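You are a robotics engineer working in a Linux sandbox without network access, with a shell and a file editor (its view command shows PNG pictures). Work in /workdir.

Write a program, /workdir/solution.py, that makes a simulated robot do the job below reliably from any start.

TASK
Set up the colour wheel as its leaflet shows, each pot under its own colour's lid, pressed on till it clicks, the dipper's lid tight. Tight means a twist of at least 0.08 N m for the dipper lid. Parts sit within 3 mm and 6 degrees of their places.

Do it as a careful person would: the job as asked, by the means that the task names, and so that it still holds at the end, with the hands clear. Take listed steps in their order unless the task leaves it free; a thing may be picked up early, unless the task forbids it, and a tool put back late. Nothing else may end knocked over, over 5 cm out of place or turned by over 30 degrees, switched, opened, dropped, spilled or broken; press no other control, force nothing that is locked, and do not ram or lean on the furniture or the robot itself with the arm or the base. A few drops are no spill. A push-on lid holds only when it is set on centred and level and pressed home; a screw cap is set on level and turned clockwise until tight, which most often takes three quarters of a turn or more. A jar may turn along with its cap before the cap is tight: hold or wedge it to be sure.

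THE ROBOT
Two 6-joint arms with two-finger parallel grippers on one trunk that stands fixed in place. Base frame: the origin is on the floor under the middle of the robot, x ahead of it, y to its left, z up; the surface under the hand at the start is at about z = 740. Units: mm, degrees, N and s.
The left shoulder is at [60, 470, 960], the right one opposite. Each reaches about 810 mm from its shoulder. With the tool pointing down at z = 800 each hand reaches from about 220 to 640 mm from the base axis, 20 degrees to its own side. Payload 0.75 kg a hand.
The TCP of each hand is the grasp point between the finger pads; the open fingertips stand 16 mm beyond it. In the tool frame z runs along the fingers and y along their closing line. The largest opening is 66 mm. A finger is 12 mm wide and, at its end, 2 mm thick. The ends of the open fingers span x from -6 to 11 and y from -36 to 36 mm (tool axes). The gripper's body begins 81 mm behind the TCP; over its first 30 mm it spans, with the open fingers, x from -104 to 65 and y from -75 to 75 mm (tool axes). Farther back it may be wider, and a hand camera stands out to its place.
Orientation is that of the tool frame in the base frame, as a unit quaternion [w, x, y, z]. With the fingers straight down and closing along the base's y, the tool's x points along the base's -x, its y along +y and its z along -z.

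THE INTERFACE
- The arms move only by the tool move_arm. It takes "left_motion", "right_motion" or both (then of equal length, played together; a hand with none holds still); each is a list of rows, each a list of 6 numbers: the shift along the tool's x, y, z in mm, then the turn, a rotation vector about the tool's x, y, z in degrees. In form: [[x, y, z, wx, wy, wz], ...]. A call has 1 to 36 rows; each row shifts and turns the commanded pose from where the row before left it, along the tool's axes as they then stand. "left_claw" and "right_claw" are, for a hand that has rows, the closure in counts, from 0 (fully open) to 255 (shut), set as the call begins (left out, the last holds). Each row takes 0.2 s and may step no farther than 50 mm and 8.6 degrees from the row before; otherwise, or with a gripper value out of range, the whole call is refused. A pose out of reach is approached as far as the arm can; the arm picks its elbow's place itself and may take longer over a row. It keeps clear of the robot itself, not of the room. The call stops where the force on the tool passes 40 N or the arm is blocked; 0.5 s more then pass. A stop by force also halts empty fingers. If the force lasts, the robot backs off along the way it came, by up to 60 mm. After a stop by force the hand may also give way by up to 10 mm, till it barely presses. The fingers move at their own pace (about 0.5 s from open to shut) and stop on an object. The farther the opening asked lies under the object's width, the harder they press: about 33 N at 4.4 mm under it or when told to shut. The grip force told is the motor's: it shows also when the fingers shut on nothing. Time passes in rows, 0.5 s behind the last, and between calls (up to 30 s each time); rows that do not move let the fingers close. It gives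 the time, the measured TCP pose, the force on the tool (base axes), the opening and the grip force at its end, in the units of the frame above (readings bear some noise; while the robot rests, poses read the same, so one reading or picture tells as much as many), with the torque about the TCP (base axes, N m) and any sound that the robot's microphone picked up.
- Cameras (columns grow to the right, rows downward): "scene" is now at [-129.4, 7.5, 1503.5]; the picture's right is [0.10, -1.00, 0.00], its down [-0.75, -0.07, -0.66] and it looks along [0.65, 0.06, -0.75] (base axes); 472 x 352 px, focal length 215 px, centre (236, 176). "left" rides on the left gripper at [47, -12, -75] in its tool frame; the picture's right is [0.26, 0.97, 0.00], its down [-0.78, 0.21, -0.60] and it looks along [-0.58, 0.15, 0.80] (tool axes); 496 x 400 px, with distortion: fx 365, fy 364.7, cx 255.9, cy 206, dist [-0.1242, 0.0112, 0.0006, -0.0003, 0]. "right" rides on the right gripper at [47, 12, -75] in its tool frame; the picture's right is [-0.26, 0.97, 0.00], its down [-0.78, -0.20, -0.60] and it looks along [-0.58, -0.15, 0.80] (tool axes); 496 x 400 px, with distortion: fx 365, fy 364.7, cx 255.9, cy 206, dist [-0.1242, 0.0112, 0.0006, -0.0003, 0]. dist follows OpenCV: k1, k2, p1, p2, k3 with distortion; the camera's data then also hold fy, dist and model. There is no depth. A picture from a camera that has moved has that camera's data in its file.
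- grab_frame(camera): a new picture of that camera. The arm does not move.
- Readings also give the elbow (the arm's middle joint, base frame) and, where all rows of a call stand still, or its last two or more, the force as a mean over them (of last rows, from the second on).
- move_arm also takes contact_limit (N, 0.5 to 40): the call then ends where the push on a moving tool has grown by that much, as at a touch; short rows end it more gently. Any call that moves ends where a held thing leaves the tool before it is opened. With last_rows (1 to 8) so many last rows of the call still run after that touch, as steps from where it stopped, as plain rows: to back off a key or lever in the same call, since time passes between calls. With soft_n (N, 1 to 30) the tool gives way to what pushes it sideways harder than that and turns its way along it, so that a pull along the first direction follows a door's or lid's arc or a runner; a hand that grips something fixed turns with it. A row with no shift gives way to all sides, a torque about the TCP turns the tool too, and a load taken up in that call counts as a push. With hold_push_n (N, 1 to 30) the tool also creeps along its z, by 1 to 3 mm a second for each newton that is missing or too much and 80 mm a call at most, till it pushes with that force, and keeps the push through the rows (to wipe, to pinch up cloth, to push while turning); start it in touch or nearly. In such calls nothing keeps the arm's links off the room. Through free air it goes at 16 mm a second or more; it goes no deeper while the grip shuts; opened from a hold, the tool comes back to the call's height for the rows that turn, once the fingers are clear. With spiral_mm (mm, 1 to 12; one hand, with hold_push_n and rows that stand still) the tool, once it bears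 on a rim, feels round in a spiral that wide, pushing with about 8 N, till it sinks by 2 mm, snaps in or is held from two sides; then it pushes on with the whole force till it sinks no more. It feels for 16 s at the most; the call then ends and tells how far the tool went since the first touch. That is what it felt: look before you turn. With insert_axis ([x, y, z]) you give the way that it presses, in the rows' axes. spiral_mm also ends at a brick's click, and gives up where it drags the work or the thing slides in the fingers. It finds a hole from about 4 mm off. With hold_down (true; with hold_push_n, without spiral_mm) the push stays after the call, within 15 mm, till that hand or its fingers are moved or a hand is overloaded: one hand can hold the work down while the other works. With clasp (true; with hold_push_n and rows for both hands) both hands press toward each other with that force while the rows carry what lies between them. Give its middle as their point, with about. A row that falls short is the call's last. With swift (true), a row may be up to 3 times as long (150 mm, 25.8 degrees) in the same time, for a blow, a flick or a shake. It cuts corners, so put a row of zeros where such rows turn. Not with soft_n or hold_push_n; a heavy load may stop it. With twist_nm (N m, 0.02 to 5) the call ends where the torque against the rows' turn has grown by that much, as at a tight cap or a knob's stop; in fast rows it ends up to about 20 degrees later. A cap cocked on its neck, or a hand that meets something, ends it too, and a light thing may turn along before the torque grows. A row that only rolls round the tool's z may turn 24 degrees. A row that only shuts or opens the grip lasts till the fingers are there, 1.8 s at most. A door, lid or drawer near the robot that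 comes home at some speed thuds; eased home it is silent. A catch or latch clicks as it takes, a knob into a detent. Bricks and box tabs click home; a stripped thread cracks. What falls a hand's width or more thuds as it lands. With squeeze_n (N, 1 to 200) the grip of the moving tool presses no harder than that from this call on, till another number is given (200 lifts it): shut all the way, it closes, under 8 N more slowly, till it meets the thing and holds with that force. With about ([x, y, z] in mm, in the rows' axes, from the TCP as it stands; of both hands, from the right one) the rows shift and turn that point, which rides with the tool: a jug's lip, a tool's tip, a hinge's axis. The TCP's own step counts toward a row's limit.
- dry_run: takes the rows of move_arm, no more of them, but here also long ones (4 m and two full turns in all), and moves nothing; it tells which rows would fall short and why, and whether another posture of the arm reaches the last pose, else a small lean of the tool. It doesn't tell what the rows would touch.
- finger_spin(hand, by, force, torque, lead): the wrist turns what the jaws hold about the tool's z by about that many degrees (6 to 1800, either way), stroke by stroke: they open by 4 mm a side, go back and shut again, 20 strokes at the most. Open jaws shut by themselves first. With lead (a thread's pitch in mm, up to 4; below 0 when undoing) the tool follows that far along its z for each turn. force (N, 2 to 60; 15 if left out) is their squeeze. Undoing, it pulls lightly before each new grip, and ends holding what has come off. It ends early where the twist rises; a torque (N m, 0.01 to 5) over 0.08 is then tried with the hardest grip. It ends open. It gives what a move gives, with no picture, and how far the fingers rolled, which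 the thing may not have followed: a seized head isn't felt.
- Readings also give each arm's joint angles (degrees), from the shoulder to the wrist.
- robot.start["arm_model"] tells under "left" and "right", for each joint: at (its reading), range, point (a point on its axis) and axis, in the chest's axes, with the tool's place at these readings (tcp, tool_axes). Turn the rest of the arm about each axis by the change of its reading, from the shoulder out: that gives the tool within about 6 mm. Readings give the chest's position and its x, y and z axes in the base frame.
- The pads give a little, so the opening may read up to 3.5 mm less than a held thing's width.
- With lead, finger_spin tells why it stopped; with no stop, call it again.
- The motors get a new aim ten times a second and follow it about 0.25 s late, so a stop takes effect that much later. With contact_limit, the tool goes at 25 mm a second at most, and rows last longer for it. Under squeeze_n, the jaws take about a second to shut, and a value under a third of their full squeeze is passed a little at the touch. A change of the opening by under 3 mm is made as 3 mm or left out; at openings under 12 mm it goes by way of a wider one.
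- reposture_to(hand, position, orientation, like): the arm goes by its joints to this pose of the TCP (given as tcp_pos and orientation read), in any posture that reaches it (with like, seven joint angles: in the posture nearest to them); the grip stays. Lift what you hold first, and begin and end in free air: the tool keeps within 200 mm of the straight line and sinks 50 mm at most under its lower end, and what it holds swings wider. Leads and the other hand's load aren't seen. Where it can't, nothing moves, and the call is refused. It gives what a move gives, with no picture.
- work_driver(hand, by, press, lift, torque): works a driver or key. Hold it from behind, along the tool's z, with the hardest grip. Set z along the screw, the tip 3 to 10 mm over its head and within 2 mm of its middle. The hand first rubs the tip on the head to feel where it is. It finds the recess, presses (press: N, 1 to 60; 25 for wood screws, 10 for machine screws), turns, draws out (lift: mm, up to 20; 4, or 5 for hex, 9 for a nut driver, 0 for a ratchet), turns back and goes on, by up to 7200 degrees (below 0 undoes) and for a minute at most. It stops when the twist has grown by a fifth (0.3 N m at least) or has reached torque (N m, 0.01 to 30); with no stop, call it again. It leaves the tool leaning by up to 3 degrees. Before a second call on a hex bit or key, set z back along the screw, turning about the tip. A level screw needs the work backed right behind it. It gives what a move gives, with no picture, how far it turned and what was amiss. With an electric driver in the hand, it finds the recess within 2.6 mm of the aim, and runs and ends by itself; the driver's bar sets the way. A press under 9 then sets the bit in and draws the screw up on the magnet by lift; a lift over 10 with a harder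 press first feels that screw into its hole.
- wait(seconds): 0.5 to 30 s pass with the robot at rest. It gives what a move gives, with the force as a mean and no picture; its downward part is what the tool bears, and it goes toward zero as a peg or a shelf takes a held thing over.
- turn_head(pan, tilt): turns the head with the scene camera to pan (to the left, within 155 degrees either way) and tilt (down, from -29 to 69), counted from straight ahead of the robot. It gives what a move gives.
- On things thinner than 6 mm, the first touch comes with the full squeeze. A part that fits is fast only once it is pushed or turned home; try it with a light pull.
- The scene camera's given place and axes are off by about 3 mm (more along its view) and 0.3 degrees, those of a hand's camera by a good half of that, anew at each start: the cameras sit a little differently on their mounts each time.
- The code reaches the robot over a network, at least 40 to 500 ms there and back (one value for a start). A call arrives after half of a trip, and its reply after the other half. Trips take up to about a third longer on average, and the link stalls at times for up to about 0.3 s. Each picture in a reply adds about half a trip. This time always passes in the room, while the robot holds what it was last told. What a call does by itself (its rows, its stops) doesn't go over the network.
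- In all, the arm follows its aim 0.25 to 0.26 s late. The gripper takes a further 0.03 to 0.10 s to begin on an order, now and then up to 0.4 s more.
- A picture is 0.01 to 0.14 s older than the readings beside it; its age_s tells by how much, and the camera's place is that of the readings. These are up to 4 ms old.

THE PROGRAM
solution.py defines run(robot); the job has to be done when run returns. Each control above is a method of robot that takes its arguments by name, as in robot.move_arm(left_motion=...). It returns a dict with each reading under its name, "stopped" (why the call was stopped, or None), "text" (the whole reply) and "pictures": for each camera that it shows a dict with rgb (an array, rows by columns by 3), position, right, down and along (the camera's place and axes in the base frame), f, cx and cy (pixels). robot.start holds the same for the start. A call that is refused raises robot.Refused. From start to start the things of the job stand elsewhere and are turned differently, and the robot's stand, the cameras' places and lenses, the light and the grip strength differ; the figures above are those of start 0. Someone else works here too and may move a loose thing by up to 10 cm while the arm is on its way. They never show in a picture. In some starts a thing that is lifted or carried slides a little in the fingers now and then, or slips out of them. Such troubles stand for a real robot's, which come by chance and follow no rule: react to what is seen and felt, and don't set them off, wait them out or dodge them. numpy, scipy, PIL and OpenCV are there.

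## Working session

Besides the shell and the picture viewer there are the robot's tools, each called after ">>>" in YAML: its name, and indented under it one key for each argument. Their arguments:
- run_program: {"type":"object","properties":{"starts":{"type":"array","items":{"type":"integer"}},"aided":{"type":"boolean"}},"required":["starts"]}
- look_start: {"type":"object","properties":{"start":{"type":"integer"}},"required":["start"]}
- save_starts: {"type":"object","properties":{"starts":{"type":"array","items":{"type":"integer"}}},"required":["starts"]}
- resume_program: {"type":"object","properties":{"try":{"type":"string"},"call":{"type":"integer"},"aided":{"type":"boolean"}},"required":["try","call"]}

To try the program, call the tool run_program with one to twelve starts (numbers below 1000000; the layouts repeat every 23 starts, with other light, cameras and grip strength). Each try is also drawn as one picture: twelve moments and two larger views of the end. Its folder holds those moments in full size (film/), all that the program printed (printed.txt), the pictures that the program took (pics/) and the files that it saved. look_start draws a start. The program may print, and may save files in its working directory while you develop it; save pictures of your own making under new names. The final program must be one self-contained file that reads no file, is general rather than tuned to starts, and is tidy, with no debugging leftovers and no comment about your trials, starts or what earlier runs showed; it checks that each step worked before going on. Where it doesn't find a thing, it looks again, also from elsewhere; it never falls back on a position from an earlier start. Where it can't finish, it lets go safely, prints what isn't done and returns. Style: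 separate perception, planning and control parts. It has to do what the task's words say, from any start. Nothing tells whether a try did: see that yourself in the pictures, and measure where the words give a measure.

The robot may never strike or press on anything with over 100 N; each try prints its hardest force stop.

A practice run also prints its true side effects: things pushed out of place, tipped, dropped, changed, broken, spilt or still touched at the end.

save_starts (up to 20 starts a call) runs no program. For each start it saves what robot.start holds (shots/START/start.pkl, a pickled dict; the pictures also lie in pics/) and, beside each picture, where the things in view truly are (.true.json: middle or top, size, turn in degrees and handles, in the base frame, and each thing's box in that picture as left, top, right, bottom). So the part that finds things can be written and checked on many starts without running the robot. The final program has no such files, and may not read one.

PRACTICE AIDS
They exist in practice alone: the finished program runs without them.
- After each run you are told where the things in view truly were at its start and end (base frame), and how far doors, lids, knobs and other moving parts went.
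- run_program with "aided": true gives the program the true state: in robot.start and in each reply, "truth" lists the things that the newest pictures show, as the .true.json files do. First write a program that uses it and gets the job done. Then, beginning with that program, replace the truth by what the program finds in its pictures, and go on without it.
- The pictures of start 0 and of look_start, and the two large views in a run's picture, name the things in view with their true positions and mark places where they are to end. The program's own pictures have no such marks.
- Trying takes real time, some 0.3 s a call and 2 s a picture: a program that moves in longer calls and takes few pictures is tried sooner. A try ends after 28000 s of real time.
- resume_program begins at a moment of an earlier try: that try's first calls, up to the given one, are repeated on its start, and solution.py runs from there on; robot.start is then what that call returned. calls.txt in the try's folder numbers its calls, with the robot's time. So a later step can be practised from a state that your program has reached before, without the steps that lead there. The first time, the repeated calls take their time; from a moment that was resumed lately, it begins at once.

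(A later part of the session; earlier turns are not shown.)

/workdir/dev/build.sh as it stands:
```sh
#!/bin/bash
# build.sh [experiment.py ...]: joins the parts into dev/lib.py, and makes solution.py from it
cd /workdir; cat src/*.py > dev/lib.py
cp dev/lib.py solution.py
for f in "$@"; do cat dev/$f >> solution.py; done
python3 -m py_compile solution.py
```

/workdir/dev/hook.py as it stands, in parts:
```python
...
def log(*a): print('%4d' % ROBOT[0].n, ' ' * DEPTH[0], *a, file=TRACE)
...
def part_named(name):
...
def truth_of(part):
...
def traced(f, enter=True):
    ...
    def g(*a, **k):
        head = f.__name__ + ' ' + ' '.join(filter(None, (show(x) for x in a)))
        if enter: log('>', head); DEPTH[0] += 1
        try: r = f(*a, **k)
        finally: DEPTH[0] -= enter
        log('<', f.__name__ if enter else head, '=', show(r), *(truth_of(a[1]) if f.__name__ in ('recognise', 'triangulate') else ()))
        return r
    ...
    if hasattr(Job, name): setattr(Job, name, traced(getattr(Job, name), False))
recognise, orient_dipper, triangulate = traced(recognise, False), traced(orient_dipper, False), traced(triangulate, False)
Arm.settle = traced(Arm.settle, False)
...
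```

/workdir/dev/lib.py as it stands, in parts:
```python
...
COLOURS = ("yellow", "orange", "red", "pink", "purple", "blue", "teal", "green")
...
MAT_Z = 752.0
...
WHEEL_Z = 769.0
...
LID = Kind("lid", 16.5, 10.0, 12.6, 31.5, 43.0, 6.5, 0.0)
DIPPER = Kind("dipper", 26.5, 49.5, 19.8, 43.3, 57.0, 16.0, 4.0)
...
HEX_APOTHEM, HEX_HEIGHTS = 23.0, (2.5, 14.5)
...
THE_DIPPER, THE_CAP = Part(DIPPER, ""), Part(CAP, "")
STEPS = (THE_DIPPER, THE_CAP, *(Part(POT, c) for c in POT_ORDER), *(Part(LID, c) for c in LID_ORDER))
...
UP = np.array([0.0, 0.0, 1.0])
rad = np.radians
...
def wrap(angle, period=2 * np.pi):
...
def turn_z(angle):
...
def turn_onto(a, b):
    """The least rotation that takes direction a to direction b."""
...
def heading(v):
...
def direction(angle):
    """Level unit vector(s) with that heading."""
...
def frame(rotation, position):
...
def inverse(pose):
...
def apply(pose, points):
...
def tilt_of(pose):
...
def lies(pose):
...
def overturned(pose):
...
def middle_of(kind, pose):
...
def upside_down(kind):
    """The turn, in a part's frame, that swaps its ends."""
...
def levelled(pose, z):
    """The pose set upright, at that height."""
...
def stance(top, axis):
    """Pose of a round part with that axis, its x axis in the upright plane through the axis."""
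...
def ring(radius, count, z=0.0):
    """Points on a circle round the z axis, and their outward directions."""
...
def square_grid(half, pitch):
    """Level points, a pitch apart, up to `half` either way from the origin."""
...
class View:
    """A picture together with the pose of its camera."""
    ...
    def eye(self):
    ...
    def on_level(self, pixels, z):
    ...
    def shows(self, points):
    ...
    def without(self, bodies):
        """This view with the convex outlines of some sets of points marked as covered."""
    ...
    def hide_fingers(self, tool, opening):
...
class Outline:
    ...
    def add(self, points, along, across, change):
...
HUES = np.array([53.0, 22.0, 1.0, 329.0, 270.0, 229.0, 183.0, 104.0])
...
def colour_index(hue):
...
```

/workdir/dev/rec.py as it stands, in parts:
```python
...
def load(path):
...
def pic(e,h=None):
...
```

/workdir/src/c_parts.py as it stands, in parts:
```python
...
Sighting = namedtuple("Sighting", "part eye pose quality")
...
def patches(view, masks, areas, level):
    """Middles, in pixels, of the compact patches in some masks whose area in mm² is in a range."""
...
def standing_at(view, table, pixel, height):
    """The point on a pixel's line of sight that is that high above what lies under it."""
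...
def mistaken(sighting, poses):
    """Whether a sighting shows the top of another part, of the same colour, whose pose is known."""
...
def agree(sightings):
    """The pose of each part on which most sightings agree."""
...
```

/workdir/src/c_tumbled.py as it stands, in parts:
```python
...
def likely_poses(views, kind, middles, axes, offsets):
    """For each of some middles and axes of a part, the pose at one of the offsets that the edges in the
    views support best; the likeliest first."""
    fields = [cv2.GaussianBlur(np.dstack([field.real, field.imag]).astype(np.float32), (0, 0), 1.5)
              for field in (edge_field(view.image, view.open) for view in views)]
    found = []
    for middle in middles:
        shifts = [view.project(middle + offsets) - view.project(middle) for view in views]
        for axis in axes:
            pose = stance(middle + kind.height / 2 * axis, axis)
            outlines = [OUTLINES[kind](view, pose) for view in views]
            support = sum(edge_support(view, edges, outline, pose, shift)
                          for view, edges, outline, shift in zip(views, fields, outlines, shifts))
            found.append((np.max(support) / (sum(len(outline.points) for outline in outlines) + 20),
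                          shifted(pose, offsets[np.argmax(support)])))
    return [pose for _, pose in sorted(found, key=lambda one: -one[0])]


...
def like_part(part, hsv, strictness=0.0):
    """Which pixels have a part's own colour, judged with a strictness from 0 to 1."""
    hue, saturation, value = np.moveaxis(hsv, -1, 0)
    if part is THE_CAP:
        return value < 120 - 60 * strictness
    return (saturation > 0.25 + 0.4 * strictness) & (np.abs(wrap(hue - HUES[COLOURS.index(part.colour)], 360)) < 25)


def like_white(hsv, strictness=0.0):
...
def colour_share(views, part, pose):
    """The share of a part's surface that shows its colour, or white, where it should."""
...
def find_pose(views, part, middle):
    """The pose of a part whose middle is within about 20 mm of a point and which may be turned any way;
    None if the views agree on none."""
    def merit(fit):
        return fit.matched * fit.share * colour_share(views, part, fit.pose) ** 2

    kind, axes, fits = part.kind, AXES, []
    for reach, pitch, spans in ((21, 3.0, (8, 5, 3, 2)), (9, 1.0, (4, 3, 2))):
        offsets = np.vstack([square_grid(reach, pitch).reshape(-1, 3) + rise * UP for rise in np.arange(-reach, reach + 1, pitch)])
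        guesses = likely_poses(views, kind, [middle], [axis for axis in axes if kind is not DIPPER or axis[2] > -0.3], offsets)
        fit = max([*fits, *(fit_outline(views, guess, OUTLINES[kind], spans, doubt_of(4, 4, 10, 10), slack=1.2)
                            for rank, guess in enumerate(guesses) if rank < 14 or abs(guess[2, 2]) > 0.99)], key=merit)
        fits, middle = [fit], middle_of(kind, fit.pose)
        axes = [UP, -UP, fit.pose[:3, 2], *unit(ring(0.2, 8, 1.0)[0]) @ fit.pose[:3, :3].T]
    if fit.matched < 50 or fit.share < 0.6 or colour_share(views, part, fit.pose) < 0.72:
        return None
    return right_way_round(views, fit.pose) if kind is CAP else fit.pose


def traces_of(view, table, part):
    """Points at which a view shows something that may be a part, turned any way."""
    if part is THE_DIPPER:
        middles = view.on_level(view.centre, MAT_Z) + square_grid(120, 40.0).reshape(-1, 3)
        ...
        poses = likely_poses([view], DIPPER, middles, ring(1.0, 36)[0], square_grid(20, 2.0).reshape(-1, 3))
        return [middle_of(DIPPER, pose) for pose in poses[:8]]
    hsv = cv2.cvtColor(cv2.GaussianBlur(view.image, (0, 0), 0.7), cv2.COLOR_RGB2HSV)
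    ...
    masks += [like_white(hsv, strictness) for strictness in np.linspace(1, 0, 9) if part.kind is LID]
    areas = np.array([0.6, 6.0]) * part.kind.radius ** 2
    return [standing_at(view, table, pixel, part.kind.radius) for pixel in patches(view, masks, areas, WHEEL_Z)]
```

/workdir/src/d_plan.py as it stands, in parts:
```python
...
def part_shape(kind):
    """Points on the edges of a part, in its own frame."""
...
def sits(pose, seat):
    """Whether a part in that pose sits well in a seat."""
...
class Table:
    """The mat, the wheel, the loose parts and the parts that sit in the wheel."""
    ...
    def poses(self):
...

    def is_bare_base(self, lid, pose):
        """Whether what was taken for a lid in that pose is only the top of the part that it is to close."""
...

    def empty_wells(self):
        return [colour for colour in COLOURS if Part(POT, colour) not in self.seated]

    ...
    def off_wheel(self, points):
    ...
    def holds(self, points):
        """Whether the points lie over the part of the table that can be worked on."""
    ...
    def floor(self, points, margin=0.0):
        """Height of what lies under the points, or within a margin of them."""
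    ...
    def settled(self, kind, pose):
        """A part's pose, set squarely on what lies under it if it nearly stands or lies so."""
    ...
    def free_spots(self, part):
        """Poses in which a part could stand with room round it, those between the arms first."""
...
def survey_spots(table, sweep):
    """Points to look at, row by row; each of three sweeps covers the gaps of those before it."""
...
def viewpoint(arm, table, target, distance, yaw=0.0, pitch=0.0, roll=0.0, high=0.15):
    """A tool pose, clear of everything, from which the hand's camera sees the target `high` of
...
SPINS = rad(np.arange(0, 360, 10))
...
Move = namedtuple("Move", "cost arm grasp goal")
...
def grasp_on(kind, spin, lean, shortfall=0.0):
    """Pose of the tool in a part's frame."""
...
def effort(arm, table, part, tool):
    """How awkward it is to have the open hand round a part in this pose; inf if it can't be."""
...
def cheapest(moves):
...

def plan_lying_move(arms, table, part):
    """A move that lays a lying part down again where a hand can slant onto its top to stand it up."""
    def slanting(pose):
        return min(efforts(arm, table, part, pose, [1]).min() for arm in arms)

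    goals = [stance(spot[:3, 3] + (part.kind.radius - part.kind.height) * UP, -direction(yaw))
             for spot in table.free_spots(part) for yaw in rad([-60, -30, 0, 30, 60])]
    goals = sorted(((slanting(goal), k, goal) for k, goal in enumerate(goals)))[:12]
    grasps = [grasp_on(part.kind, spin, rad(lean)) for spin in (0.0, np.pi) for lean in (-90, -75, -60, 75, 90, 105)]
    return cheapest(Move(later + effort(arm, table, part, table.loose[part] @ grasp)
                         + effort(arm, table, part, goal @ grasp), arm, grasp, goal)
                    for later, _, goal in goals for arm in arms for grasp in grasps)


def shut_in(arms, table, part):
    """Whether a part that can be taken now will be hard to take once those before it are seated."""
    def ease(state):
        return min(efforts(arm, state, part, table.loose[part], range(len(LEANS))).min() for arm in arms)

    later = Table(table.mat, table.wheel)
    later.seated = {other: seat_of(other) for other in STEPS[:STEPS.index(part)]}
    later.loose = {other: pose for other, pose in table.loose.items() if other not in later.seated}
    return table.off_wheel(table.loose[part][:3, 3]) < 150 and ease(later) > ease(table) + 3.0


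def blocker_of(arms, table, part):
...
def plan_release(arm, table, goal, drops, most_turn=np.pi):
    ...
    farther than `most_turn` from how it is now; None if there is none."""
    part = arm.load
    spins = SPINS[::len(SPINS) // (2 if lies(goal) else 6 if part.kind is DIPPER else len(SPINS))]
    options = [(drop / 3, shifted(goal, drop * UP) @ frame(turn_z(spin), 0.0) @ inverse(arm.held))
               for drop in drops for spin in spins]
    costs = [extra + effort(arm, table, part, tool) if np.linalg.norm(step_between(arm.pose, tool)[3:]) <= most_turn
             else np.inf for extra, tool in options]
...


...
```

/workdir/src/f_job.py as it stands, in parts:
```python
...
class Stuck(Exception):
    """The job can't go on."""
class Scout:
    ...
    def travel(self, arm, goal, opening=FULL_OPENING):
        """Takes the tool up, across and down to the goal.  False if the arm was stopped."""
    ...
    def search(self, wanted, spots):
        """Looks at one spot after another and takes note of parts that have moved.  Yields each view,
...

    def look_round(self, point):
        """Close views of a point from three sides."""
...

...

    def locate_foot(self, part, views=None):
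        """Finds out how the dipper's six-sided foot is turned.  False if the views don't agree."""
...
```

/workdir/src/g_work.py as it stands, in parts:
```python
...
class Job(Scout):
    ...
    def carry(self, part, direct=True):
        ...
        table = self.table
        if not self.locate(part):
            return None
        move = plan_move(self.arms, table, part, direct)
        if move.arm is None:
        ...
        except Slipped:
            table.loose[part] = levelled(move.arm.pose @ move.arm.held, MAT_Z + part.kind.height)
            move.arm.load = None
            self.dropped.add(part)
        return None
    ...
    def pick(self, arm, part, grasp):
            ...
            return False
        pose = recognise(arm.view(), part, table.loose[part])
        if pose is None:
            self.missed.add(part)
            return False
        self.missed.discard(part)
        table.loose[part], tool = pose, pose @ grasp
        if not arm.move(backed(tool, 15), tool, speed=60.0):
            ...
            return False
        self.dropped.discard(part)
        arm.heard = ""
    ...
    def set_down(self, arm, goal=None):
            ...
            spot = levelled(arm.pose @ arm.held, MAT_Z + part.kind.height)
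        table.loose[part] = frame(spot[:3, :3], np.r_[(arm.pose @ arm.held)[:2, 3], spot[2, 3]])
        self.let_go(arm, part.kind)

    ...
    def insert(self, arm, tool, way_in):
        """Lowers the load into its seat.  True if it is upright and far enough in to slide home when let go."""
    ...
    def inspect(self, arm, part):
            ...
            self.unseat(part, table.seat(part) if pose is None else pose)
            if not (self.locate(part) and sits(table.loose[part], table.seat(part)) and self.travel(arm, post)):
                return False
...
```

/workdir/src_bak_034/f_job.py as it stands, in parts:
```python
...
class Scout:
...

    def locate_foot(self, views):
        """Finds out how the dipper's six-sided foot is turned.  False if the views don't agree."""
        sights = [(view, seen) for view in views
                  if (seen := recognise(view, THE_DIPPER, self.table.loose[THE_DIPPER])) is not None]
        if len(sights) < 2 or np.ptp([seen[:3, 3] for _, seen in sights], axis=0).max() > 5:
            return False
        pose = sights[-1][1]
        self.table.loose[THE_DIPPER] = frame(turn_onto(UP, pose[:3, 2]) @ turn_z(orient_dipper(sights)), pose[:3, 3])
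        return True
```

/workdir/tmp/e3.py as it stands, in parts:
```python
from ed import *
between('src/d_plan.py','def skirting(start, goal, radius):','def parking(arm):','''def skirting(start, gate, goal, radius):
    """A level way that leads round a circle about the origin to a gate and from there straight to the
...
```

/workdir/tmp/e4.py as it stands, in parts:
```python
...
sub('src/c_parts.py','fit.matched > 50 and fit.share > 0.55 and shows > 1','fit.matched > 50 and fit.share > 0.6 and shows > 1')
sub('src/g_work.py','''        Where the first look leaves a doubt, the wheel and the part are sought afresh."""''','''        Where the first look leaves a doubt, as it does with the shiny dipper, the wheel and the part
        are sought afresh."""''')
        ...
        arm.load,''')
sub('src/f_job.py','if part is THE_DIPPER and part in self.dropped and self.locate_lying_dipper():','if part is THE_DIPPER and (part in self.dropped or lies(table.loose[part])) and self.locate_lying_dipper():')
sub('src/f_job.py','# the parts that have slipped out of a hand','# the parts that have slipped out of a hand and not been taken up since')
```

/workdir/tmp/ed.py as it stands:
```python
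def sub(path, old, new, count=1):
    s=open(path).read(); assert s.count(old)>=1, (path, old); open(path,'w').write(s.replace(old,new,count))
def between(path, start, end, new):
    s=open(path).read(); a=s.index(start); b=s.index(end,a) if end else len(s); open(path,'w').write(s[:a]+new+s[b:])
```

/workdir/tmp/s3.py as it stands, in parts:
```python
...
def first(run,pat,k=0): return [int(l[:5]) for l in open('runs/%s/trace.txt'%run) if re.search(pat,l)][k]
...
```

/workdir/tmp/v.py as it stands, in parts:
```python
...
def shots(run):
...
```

```bash
cd /workdir && python3 - <<'E'
import sys; sys.path.insert(0,'tmp')
from ed import *
between('src/d_plan.py','def plan_lying_move','def shut_in','''def plan_lying_move(arms, table, part):
    """A move for a part that lies or stands on its head.  It is laid where a hand can slant onto its top to stand
    it up or, failing that, stood on its head where a hand can slant onto it to lay it down."""
    def easiest(arm, pose, grasp):
        spins = SPINS[::3] if tilt_of(pose) > rad(165) else (0.0, np.pi)
        grasps = [frame(turn_z(spin), 0.0) @ grasp for spin in spins]
        return cheapest(Move(effort(arm, table, part, pose @ grasp), arm, grasp, pose) for grasp in grasps)

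    def handiest(poses, grasp, count):
        return sorted((cheapest(easiest(arm, pose, grasp) for arm in arms) for pose in poses), key=lambda move: move.cost)[:count]

    kind, spots, under = part.kind, table.free_spots(part), upside_down(part.kind)
    lying = [stance(spot[:3, 3] + (kind.radius - kind.height) * UP, -direction(yaw))
             for spot in spots for yaw in rad([-60, -30, 0, 30, 60])]
    next_moves = handiest(lying, grasp_on(kind, 0.0, rad(-38)), 12)
    next_moves += [move._replace(cost=move.cost + 30.0)
                   for move in handiest([spot @ under for spot in spots], under @ grasp_on(kind, 0.0, rad(52)), 4)]
    grasps = [grasp_on(kind, 0.0, lean) for lean in rad([-90, -75, -60, 75, 90, 105])]
    grasps += [under @ grasp_on(kind, 0.0, lean) for lean in rad([-40, 0, 20, 35, 45, 52])]
    return cheapest(take._replace(cost=take.cost + easiest(take.arm, later.goal, grasp).cost + later.cost, goal=later.goal)
                    for arm in arms for grasp in grasps if (take := easiest(arm, table.loose[part], grasp)).arm
                    for later in next_moves if later.arm)


''')
between('src/d_plan.py','    part = arm.load\n    spins = SPINS[::len','    options = [','''    part = arm.load
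    spins = SPINS[::len(SPINS) // 6] if part.kind is DIPPER else SPINS
    if lies(goal) and not overturned(goal):
        spins = np.array([0.5, 1.5]) * np.pi - heading(arm.held[1, :3])
''')
sub('src/c_tumbled.py','''    views support best; the likeliest first."""''','''    views support best, after its support from 0 to 1; the likeliest first."""''')
sub('src/c_tumbled.py','''    return [pose for _, pose in sorted(found, key=lambda one: -one[0])]''','''    return sorted(found, key=lambda one: -one[0])''')
sub('src/c_tumbled.py','''for rank, guess in enumerate(guesses)''','''for rank, (_, guess) in enumerate(guesses)''')
sub('src/c_tumbled.py','''        return [middle_of(DIPPER, pose) for pose in poses[:8]]''','''        return [middle_of(DIPPER, pose) for support, pose in poses[:6] if support > 0.2]''')
between('src/f_job.py','    def look_round','    def locate_foot','''    def look_round(self, point, count=3):
        """Close views of a point from some sides."""
        arm, views = max(self.arms, key=lambda arm: arm.side * point[1]), []
        for yaw in rad(40) * (np.arange(count) - (count - 1) / 2):
            goal = viewpoint(arm, self.table, point, 185, yaw, rad(-10), high=0.0)
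            if goal is not None and self.travel(arm, goal):
                views.append(arm.view())
        return views

    def locate(self, part):
        """Makes sure where a loose part is, looking ever farther round its last place, and closely at
        whatever may be the part."""
        def found_among(points):
            for point in sorted(points, key=lambda point: np.linalg.norm(point - place)):
                tries = sum(np.linalg.norm(point - other) < 15 for other in examined)
                examined.append(point)
                if tries < 2 and self.examine(part, point, self.look_round(point, 3 + tries)):
                    return True
            return False

        def on_wheel(point):
            return table.off_wheel(point) < part.kind.radius

        table, examined = self.table, []
        place, seat = (middle_of(part.kind, pose) for pose in (table.loose[part], table.seat(part)))
        if (part in self.unsure or on_wheel(place)) and found_among([place, seat] if on_wheel(place) else [place]):
            return
        spots = sorted((spot for sweep in range(3) for spot in survey_spots(table, sweep)),
                       key=lambda spot: np.linalg.norm(spot - place))
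        for view, found in self.search([part], [place, *(place + ring(70.0, 4)[0]), *spots]):
            middle = middle_of(part.kind, table.loose[part])
            if found and (part in self.unsure or on_wheel(middle)) and found_among([middle]):
                return
            if found and not on_wheel(middle) and (part is not THE_DIPPER or self.locate_foot(self.look_round(middle))):
                return
            if found_among(traces_of(view, table, part)):
                return
        raise Stuck(f"the {part} could not be found")

    def examine(self, part, point, views):
        """Looks in close views for a part that may rest near a point at any height and tilt.  False if it isn't there."""
        table = self.table
        pose = find_pose(views, part, point) if len(views) > 1 else None
        if pose is None or table.is_bare_base(part, pose) or mistaken(Sighting(part, views[0].eye, pose, 1.0), table.loose):
            return False
        table.loose[part] = table.settled(part.kind, pose)
        return part is not THE_DIPPER or tilt_of(pose) > rad(27) or self.locate_foot(views)

''')
between('src/f_job.py','    def locate_foot',None,'''    def locate_foot(self, views):
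        """Finds out how the dipper's six-sided foot is turned.  False if the views don't agree."""
        sights = [(view, seen) for view in views
                  if (seen := recognise(view, THE_DIPPER, self.table.loose[THE_DIPPER])) is not None]
        if len(sights) < 2 or np.ptp([seen[:3, 3] for _, seen in sights], axis=0).max() > 5:
            return False
        pose = sights[-1][1]
        self.table.loose[THE_DIPPER] = frame(turn_onto(UP, pose[:3, 2]) @ turn_z(orient_dipper(sights)), pose[:3, 3])
        return True
''')
sub('src/g_work.py','''        if not self.locate(part):
            return None
''','''        self.locate(part)
''')
sub('src/g_work.py','''            table.loose[part] = levelled(move.arm.pose @ move.arm.held, MAT_Z + part.kind.height)
            move.arm.load = None
            self.dropped.add(part)''','''            middle = middle_of(part.kind, move.arm.pose @ move.arm.held)
            table.loose[part] = frame(np.eye(3), np.r_[middle[:2], table.floor(middle) + part.kind.height])
            move.arm.load = None
            self.unsure.add(part)''')
sub('src/g_work.py','''        pose = recognise(arm.view(), part, table.loose[part])
        if pose is None:
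            self.missed.add(part)
            return False
        self.missed.discard(part)
''','''        self.unsure.add(part)
        if (pose := recognise(arm.view(), part, table.loose[part])) is None:
            return False
''')
sub('src/g_work.py','self.dropped.discard(part)','self.unsure.remove(part)')
sub('src/g_work.py','''        table.loose[part] = frame(spot[:3, :3], np.r_[(arm.pose @ arm.held)[:2, 3], spot[2, 3]])
''','''        if tilt_of(arm.pose @ arm.held) > rad(10):
            self.unsure.add(part)
        table.loose[part] = frame(spot[:3, :3], np.r_[(arm.pose @ arm.held)[:2, 3], spot[2, 3]])
''')
sub('src/g_work.py','''            if not (self.locate(part) and sits(table.loose[part], table.seat(part)) and self.travel(arm, post)):''','''            self.locate(part)
            if not (sits(table.loose[part], table.seat(part)) and self.travel(arm, post)):''')
sub('dev/hook.py','''recognise, orient_dipper, triangulate = traced(recognise, False), traced(orient_dipper, False), traced(triangulate, False)''','''recognise, orient_dipper, find_pose = traced(recognise, False), traced(orient_dipper, False), traced(find_pose, False)
_traces_of = traces_of
def traces_of(view, table, part):
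    r = _traces_of(view, table, part); log('traces', len(r), *truth_of(part)); return r''')
sub('dev/hook.py',"('recognise', 'triangulate')","('recognise', 'find_pose')")
E
dev/build.sh hook.py; grep -l "locate_lying_dipper.*True" runs/*/trace.txt; grep -n "locate_lying_dipper" runs/0[23]*/trace.txt | head -20
```

```text
runs/031_start19/trace.txt
runs/032_start23/trace.txt
runs/031_start19/trace.txt:4:   8    < locate_lying_dipper  = True
runs/031_start19/trace.txt:28:  35    < locate_lying_dipper  = True
runs/031_start19/trace.txt:43:  58    < locate_lying_dipper  = True
runs/031_start19/trace.txt:58: 109    < locate_lying_dipper  = False
runs/032_start23/trace.txt:26: 107    < locate_lying_dipper  = True
runs/032_start23/trace.txt:41: 147    < locate_lying_dipper  = False
runs/032_start28/trace.txt:26: 106    < locate_lying_dipper  = False
runs/032_start28/trace.txt:55: 166   < locate_lying_dipper  = False
runs/032_start28/trace.txt:66: 188    < locate_lying_dipper  = False
runs/032_start34/trace.txt:48: 136    < locate_lying_dipper  = False
runs/033_start31/trace.txt:35: 118    < locate_lying_dipper  = False
runs/033_start31/trace.txt:57: 161    < locate_lying_dipper  = False
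runs/033_start39/trace.txt:26: 111    < locate_lying_dipper  = False
runs/034_start23/trace.txt:30: 123    < locate_lying_dipper  = False
runs/034_start24/trace.txt:26: 122    < locate_lying_dipper  = False
runs/034_start26/trace.txt:26: 114    < locate_lying_dipper  = False
runs/034_start26/trace.txt:103: 202    < locate_lying_dipper  = False
runs/034_start28/trace.txt:30: 126    < locate_lying_dipper  = False
runs/034_start34/trace.txt:45: 134    < locate_lying_dipper  = False
runs/034_start34/trace.txt:63: 190    < locate_lying_dipper  = False
```

```bash
cd /workdir && cat > tmp/ld.py <<'E'
from v import *
import time
from st import *
for run,ns in (('031_start19',(8,35,58,109)),('032_start23',(107,147)),('034_start23',(123,)),('034_start28',(126,))):
    V=[v for v in shots('runs/'+run) if v.n<=max(ns)]
    t=Table(frame(np.eye(3),[550,0,752]),frame(np.eye(3),[2000,0,769]))
    for n in ns:
        D=[v for v in V if v.n<=n and v.tag=='look_down'][-1]
        R=[v for v in V if D.n<v.n<=n and v.tag=='look_round'][-3:]
        T=[(e['centre'],e['tilt']) for v in [D]+R for e in v.truth or [] if e['name']=='water dipper'][:1]
        if T and T[0][0][2]<770 or 1:
            S=[e for e in load('runs/'+run) if e['call']=='note' and e['tag']=='state']
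            if S: t=Table(S[-1]['state']['mat'],S[-1]['state']['wheel'])
        t0=time.time()
        middles = D.on_level(D.centre, MAT_Z) + square_grid(120, 40.0).reshape(-1, 3)
        middles[:, 2] = t.floor(middles) + HEX_APOTHEM
        P = likely_poses([D], DIPPER, middles, ring(1.0, 36)[0], square_grid(20, 2.0).reshape(-1, 3))
        print(run,n,T,'%.0fs'%(time.time()-t0),[(round(s,2),middle_of(DIPPER,p).round()) for s,p in P[:4]])
        if T and R:
            p=find_pose(R,THE_DIPPER,np.array(T[0][0],float)+[4,-5,3]); print('   ',None if p is None else (middle_of(DIPPER,p),np.degrees(tilt_of(p))))
E
cat tmp/st.py | head -20; python3 tmp/ld.py
```

```text
from v import *
def state(run,call):
    L=load('runs/'+run); st=dict(L[0]['reply']); st['pictures']={k:pic(L[0],k) for k in st['pictures']}
    class P: start=st
    job=Job(P); S=[e for e in L if e['call']=='note' and e['tag']=='state' and e['n']<=call][-1]['state']
    for a,sv in zip(job.arms,S['arms']):
        c=sv['chain']; a.chain=Chain(c['shoulder'],c['lengths'],c['zeros']); a.mount=sv['mount']; a.angles=sv['angles']
    t=job.table=Table(S['mat'],S['wheel']); t.loose={STEPS[k]:v for k,v in S['loose'].items()}; t.seated={STEPS[k]:v for k,v in S['seated'].items()}
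    return job
031_start19 8 [([602.0, 210.0, 775.0], 91)] 3s [(np.float32(0.34), array([610., 208., 775.])), (np.float32(0.28), array([608., 210., 775.])), (np.float32(0.24), array([832., 106., 763.])), (np.float32(0.23), array([608., 210., 775.]))]
    (array([608.13, 208.71, 775.26]), np.float64(90.86755697883007))
031_start19 35 [([602.0, 210.0, 775.0], 91)] 3s [(np.float32(0.31), array([607., 207., 775.])), (np.float32(0.25), array([607., 211., 775.])), (np.float32(0.24), array([831.,  99., 763.])), (np.float32(0.23), array([609., 209., 775.]))]
    (array([608.09, 208.72, 775.1 ]), np.float64(90.35576863851999))
031_start19 58 [([583.0, 353.0, 775.0], 91)] 3s [(np.float32(0.23), array([588., 355., 775.])), (np.float32(0.18), array([592., 349., 775.])), (np.float32(0.17), array([592., 355., 763.])), (np.float32(0.16), array([590., 345., 775.]))]
    (array([587.82, 352.95, 775.59]), np.float64(92.38207569981041))
031_start19 109 [([356.0, -59.0, 765.0], 0)] 3s [(np.float32(0.21), array([452.,  81., 775.])), (np.float32(0.21), array([366., -65., 763.])), (np.float32(0.2), array([364., -63., 763.])), (np.float32(0.19), array([432.,  65., 775.]))]
    (array([362.42, -57.94, 763.66]), np.float64(4.9971627207803895))
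032_start23 107 [([602.0, 329.0, 775.0], 91)] 3s [(np.float32(0.3), array([602., 327., 775.])), (np.float32(0.24), array([616., 297., 775.])), (np.float32(0.24), array([812., 171., 763.])), (np.float32(0.22), array([600., 329., 775.]))]
    None
032_start23 147 [([302.0, -101.0, 765.0], 0)] 3s [(np.float32(0.24), array([464., -67., 775.])), (np.float32(0.22), array([484., -23., 792.])), (np.float32(0.2), array([374., -95., 763.])), (np.float32(0.2), array([426.,  69., 792.]))]
    None
034_start23 123 [([510.0, 60.0, 782.0], 0)] 3s [(np.float32(0.2), array([542., 121., 792.])), (np.float32(0.2), array([522., 133., 792.])), (np.float32(0.2), array([554., 107., 792.])), (np.float32(0.19), array([570.,  99., 792.]))]
    (array([509.04,  58.26, 781.39]), np.float64(0.7606925234431251))
034_start28 126 [([510.0, 10.0, 782.0], 0)] 3s [(np.float32(0.23), array([ 528., -115.,  775.])), (np.float32(0.22), array([516.,   5., 792.])), (np.float32(0.21), array([546.,   9., 792.])), (np.float32(0.21), array([520.,  11., 792.]))]
    (array([516.02,   7.62, 781.12]), np.float64(0.3585542574416002))
```

```bash
cd /workdir && python3 - <<'E'
import sys; sys.path.insert(0,'tmp')
from ed import *
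sub('src/c_tumbled.py','''    views support best, after its support from 0 to 1; the likeliest first."""''','''    views support best; the likeliest first."""''')
sub('src/c_tumbled.py','''    return sorted(found, key=lambda one: -one[0])''','''    return [pose for _, pose in sorted(found, key=lambda one: -one[0])]''')
sub('src/c_tumbled.py','''for rank, (_, guess) in enumerate(guesses)''','''for rank, guess in enumerate(guesses)''')
between('src/c_tumbled.py','    if fit.matched < 50 or','        return None\n    return right_way','''    least_share = 0.47 if kind is DIPPER and lies(fit.pose) else 0.6
    if fit.matched < 60 or fit.share < least_share or colour_share(views, part, fit.pose) < 0.72:
''')
between('src/c_tumbled.py','def traces_of',None,'''def traces_of(view, table, part):
    """Points at which a view shows something that may be a part, turned any way."""
    if part is THE_DIPPER:
        middles = view.on_level(view.centre, MAT_Z) + square_grid(120, 40.0).reshape(-1, 3)
        middles[:, 2] = table.floor(middles) + HEX_APOTHEM
        poses = likely_poses([view], DIPPER, middles[table.holds(middles)], ring(1.0, 36)[0], square_grid(20, 2.0).reshape(-1, 3))
        return [middle_of(DIPPER, pose) for pose in poses[:2]]
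    hsv = cv2.cvtColor(cv2.GaussianBlur(view.image, (0, 0), 0.7), cv2.COLOR_RGB2HSV)
    masks = [like_part(part, hsv, strictness) for strictness in np.linspace(1, 0, 4)]
    masks += [like_white(hsv, strictness) for strictness in np.linspace(1, 0, 9) if part.kind is LID]
    pixels = patches(view, masks, np.array([0.6, 6.0]) * part.kind.radius ** 2, WHEEL_Z)
    return [point for pixel in pixels if table.holds(point := standing_at(view, table, pixel, part.kind.radius))]
''')
E
dev/build.sh hook.py; cat > tmp/tr.py <<'E'
from v import *
import glob
# traces in look_down views of the forced-drop run: how many false ones, and is the true one among them
for run in sorted(glob.glob('runs/034*'))[int(sys.argv[1])::2]:
    L=load(run); S=[e for e in L if e['call']=='note' and e['tag']=='state']; last=None; cnt=[]
    for p,e in zip(L,L[1:]):
        if e['call']=='note' and e['tag']=='look_down' and p['call']=='grab_frame':
            s=[x for x in S if x['n']<=e['n']]
            if not s: continue
            part=STEPS[s[-1]['part']]; s=s[-1]['state']
            if part is THE_DIPPER: continue
            T=[t for t in p['reply'].get('truth') or [] if part_named(t['name'])==part]
            if not T or (last==(part,T[0]['centre'])): continue
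            v=View(pic(p),e['camera']); v.hide_fingers(e['tool'],e['opening'])
            c=np.array(T[0]['centre'],float)
            if not v.shows(c+ring(20,8)[0]).all(): continue
            last=(part,T[0]['centre'])
            t=Table(s['mat'],s['wheel']); P=traces_of(v,t,part)
            d=np.array([np.linalg.norm(q-c) for q in P]+[999]); cnt.append((d[:-1]>25).sum())
            if d.min()>20 or 40<T[0]['tilt']!=90: print(run[-7:],e['n'],part,T[0]['tilt'],'nearest %.0f'%d.min(),'false',cnt[-1])
    print(run,'false',cnt)
    del L
E
python3 tmp/tr.py 0 > tmp/f0.txt 2>&1;  python3 tmp/tr.py 1 > tmp/f1.txt 2>&1; cat tmp/f0.txt tmp/f1.txt
```

```text
start23 1115 yellow pot 90 nearest 490 false 1
runs/034_start23 false [np.int64(0), np.int64(2), np.int64(2), np.int64(1), np.int64(0), np.int64(1), np.int64(0), np.int64(0), np.int64(0), np.int64(0), np.int64(1), np.int64(1), np.int64(4), np.int64(0), np.int64(2), np.int64(4), np.int64(2), np.int64(2), np.int64(3)]
start25 876 yellow pot 55 nearest 12 false 0
start25 1557 pink lid 0 nearest 154 false 7
runs/034_start25 false [np.int64(0), np.int64(0), np.int64(2), np.int64(2), np.int64(1), np.int64(0), np.int64(0), np.int64(0), np.int64(0), np.int64(0), np.int64(0), np.int64(0), np.int64(0), np.int64(0), np.int64(7), np.int64(3), np.int64(5), np.int64(3), np.int64(3)]
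start28 471 orange pot 90 nearest 999 false 0
start28 799 blue lid 180 nearest 13 false 3
runs/034_start28 false [np.int64(0), np.int64(1), np.int64(2), np.int64(0), np.int64(0), np.int64(0), np.int64(4), np.int64(0), np.int64(0), np.int64(1), np.int64(7), np.int64(5), np.int64(2), np.int64(0), np.int64(5), np.int64(0), np.int64(0), np.int64(0), np.int64(0), np.int64(1), np.int64(3), np.int64(0), np.int64(1), np.int64(4), np.int64(2), np.int64(1), np.int64(5), np.int64(4), np.int64(3)]
start24 1319 pink lid 180 nearest 12 false 4
runs/034_start24 false [np.int64(0), np.int64(1), np.int64(0), np.int64(0), np.int64(0), np.int64(1), np.int64(3), np.int64(1), np.int64(1), np.int64(0), np.int64(3), np.int64(1), np.int64(3), np.int64(4), np.int64(2), np.int64(0), np.int64(0), np.int64(0), np.int64(0), np.int64(1), np.int64(4), np.int64(3), np.int64(5), np.int64(3), np.int64(1), np.int64(3), np.int64(4), np.int64(1), np.int64(3), np.int64(9), np.int64(2), np.int64(5)]
start26 883 pink pot 50 nearest 10 false 1
start26 1091 red pot 180 nearest 3 false 0
start26 1523 purple pot 90 nearest 999 false 0
start26 1721 green lid 180 nearest 12 false 3
start26 1884 teal lid 180 nearest 12 false 6
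start26 2126 orange lid 180 nearest 12 false 6
runs/034_start26 false [np.int64(0), np.int64(1), np.int64(3), np.int64(0), np.int64(3), np.int64(3), np.int64(3), np.int64(3), np.int64(0), np.int64(0), np.int64(0), np.int64(0), np.int64(0), np.int64(0), np.int64(3), np.int64(6), np.int64(3), np.int64(1), np.int64(6), np.int64(3), np.int64(7)]
runs/034_start34 false [np.int64(1)]
```

```bash
cd /workdir && python3 - <<'E'
import sys; sys.path.insert(0,'tmp')
from ed import *
sub('src/c_tumbled.py','''    return (saturation > 0.25 + 0.4 * strictness) & (np.abs(wrap(hue - HUES[COLOURS.index(part.colour)], 360)) < 25)''','''    return (saturation > 0.15 + 0.5 * strictness) & (colour_index(hue) == COLOURS.index(part.colour))''')
between('src/c_tumbled.py','    masks = [like_part','    return [point for pixel','''    areas = np.array([0.6, 6.0]) * part.kind.radius ** 2
    pixels = patches(view, [like_part(part, hsv, strictness) for strictness in np.linspace(1, 0, 5)], areas, WHEEL_Z)
    if part.kind is LID:
        others = [apply(pose, part_shape(other.kind)) for other, pose in table.poses().items() if other != part]
        pixels += patches(view.without(others), [like_white(hsv, strictness) for strictness in np.linspace(1, 0, 9)], areas, WHEEL_Z)
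''')
between('src/d_plan.py','    def is_bare_base','    def empty_wells','''    def is_another(self, part, pose):
        """Whether what was taken for a part in that pose is only the top of another part."""
        offsets = [apply(inverse(known), pose[:3, 3]) for other, known in self.poses().items() if other != part]
        return any(np.hypot(*off[:2]) < 6 and -8 < off[2] < 1.5 for off in offsets)

''')
sub('src/f_job.py','''table.is_bare_base(part, pose) or mistaken(Sighting(part, views[0].eye, pose, 1.0), table.loose):''','''table.is_another(part, pose):''')
s=open('src/c_tumbled.py').read()
E
dev/build.sh hook.py; python3 - <<'E'
s=open('/workdir/dev/lib.py').read()
a=s.index("    least_share = 0.47"); b=s.index("def traces_of")
open('/workdir/dev/lib.py','w').write(s[:a]+"    return fit\n\n\n"+s[b:])
E
(python3 tmp/ftest.py 0 > tmp/f0.txt 2>&1 & python3 tmp/ftest.py 1 > tmp/f1.txt 2>&1; wait); cat tmp/f0.txt tmp/f1.txt | sort -n | cut -d' ' -f1,4- | awk '/BAD/ || /s0\.[0-6]/ || /c0\.[0-8]/' | paste - - ; dev/build.sh hook.py;  sed -i 's/,cnt)$/,*cnt)/' tmp/tr.py; python3 tmp/tr.py 0;  python3 tmp/tr.py 1
```

```text
0 red pot T9 e3 t9 m144 s1.00 c0.82 5s 	2 pink pot T8 e9 t7 m143 s0.99 c0.74 5s 
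3 green pot T19 e3 t19 m122 s0.85 c0.85 5s 	7 yellow pot T90 e5 t89 m101 s0.75 c0.81 5s 
22 pink pot T0 e6 t1 m133 s0.92 c0.70 5s 	29 purple lid T-1 e3 t6 m106 s0.74 c0.78 8s 
34 pink pot T-1 e4 t15 m137 s0.95 c0.88 5s 	45 dipper lid T-1 e0 t1 m117 s0.65 c0.99 6s 
49 pink lid T180 e3 t180 m223 s0.69 c0.96 8s 	51 dipper lid T-1 e0 t176 m125 s0.69 c0.99 7s 
54 yellow pot T55 e7 t149 m110 s0.54 c0.55 5s BAD	60 dipper lid T-1 e1 t1 m119 s0.66 c0.99 7s 
63 dipper T0 e6 t0 m181 s0.67 c1.00 7s 	66 dipper T38 e10 t40 m97 s0.66 c1.00 3s 
start23 1115 yellow pot 90 nearest 395 false 1
runs/034_start23 false 0 0 0 2 2 1 0 0 0 0 1 1 4 0 2 4 0 0 3
start25 876 yellow pot 55 nearest 7 false 0
runs/034_start25 false 0 0 0 1 3 0 0 0 0 0 0 0 0 0 7 3 3 1 4
start28 799 blue lid 180 nearest 13 false 3
runs/034_start28 false 0 0 1 1 1 1 2 3 0 1 5 1 3 1 2 0 0 0 0 1 3 0 1 4 0 4 3 4 1
start24 1319 pink lid 180 nearest 12 false 4
runs/034_start24 false 0 1 0 0 0 1 0 1 1 0 2 0 4 1 2 0 0 0 0 1 4 3 5 3 1 3 4 0 2 5 4 4
start26 883 pink pot 50 nearest 9 false 1
start26 1091 red pot 180 nearest 3 false 0
start26 1523 purple pot 90 nearest 999 false 0
start26 1721 green lid 180 nearest 12 false 3
start26 1884 teal lid 180 nearest 12 false 6
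start26 2126 orange lid 180 nearest 12 false 6
runs/034_start26 false 0 1 0 0 2 4 3 4 0 0 0 0 0 0 3 6 3 1 6 2 4
runs/034_start34 false 1
```

```bash
cd /workdir && sed -i 's/colour_share(views, part, fit.pose) < 0.72/colour_share(views, part, fit.pose) < 0.62/' src/c_tumbled.py && dev/build.sh hook.py x_drop.py && rm -rf runs/02[0-4]* runs/01* ; df -h /workdir | tail -1
```

```text
/dev/vda        252G  7.8G   74G  10% /
```

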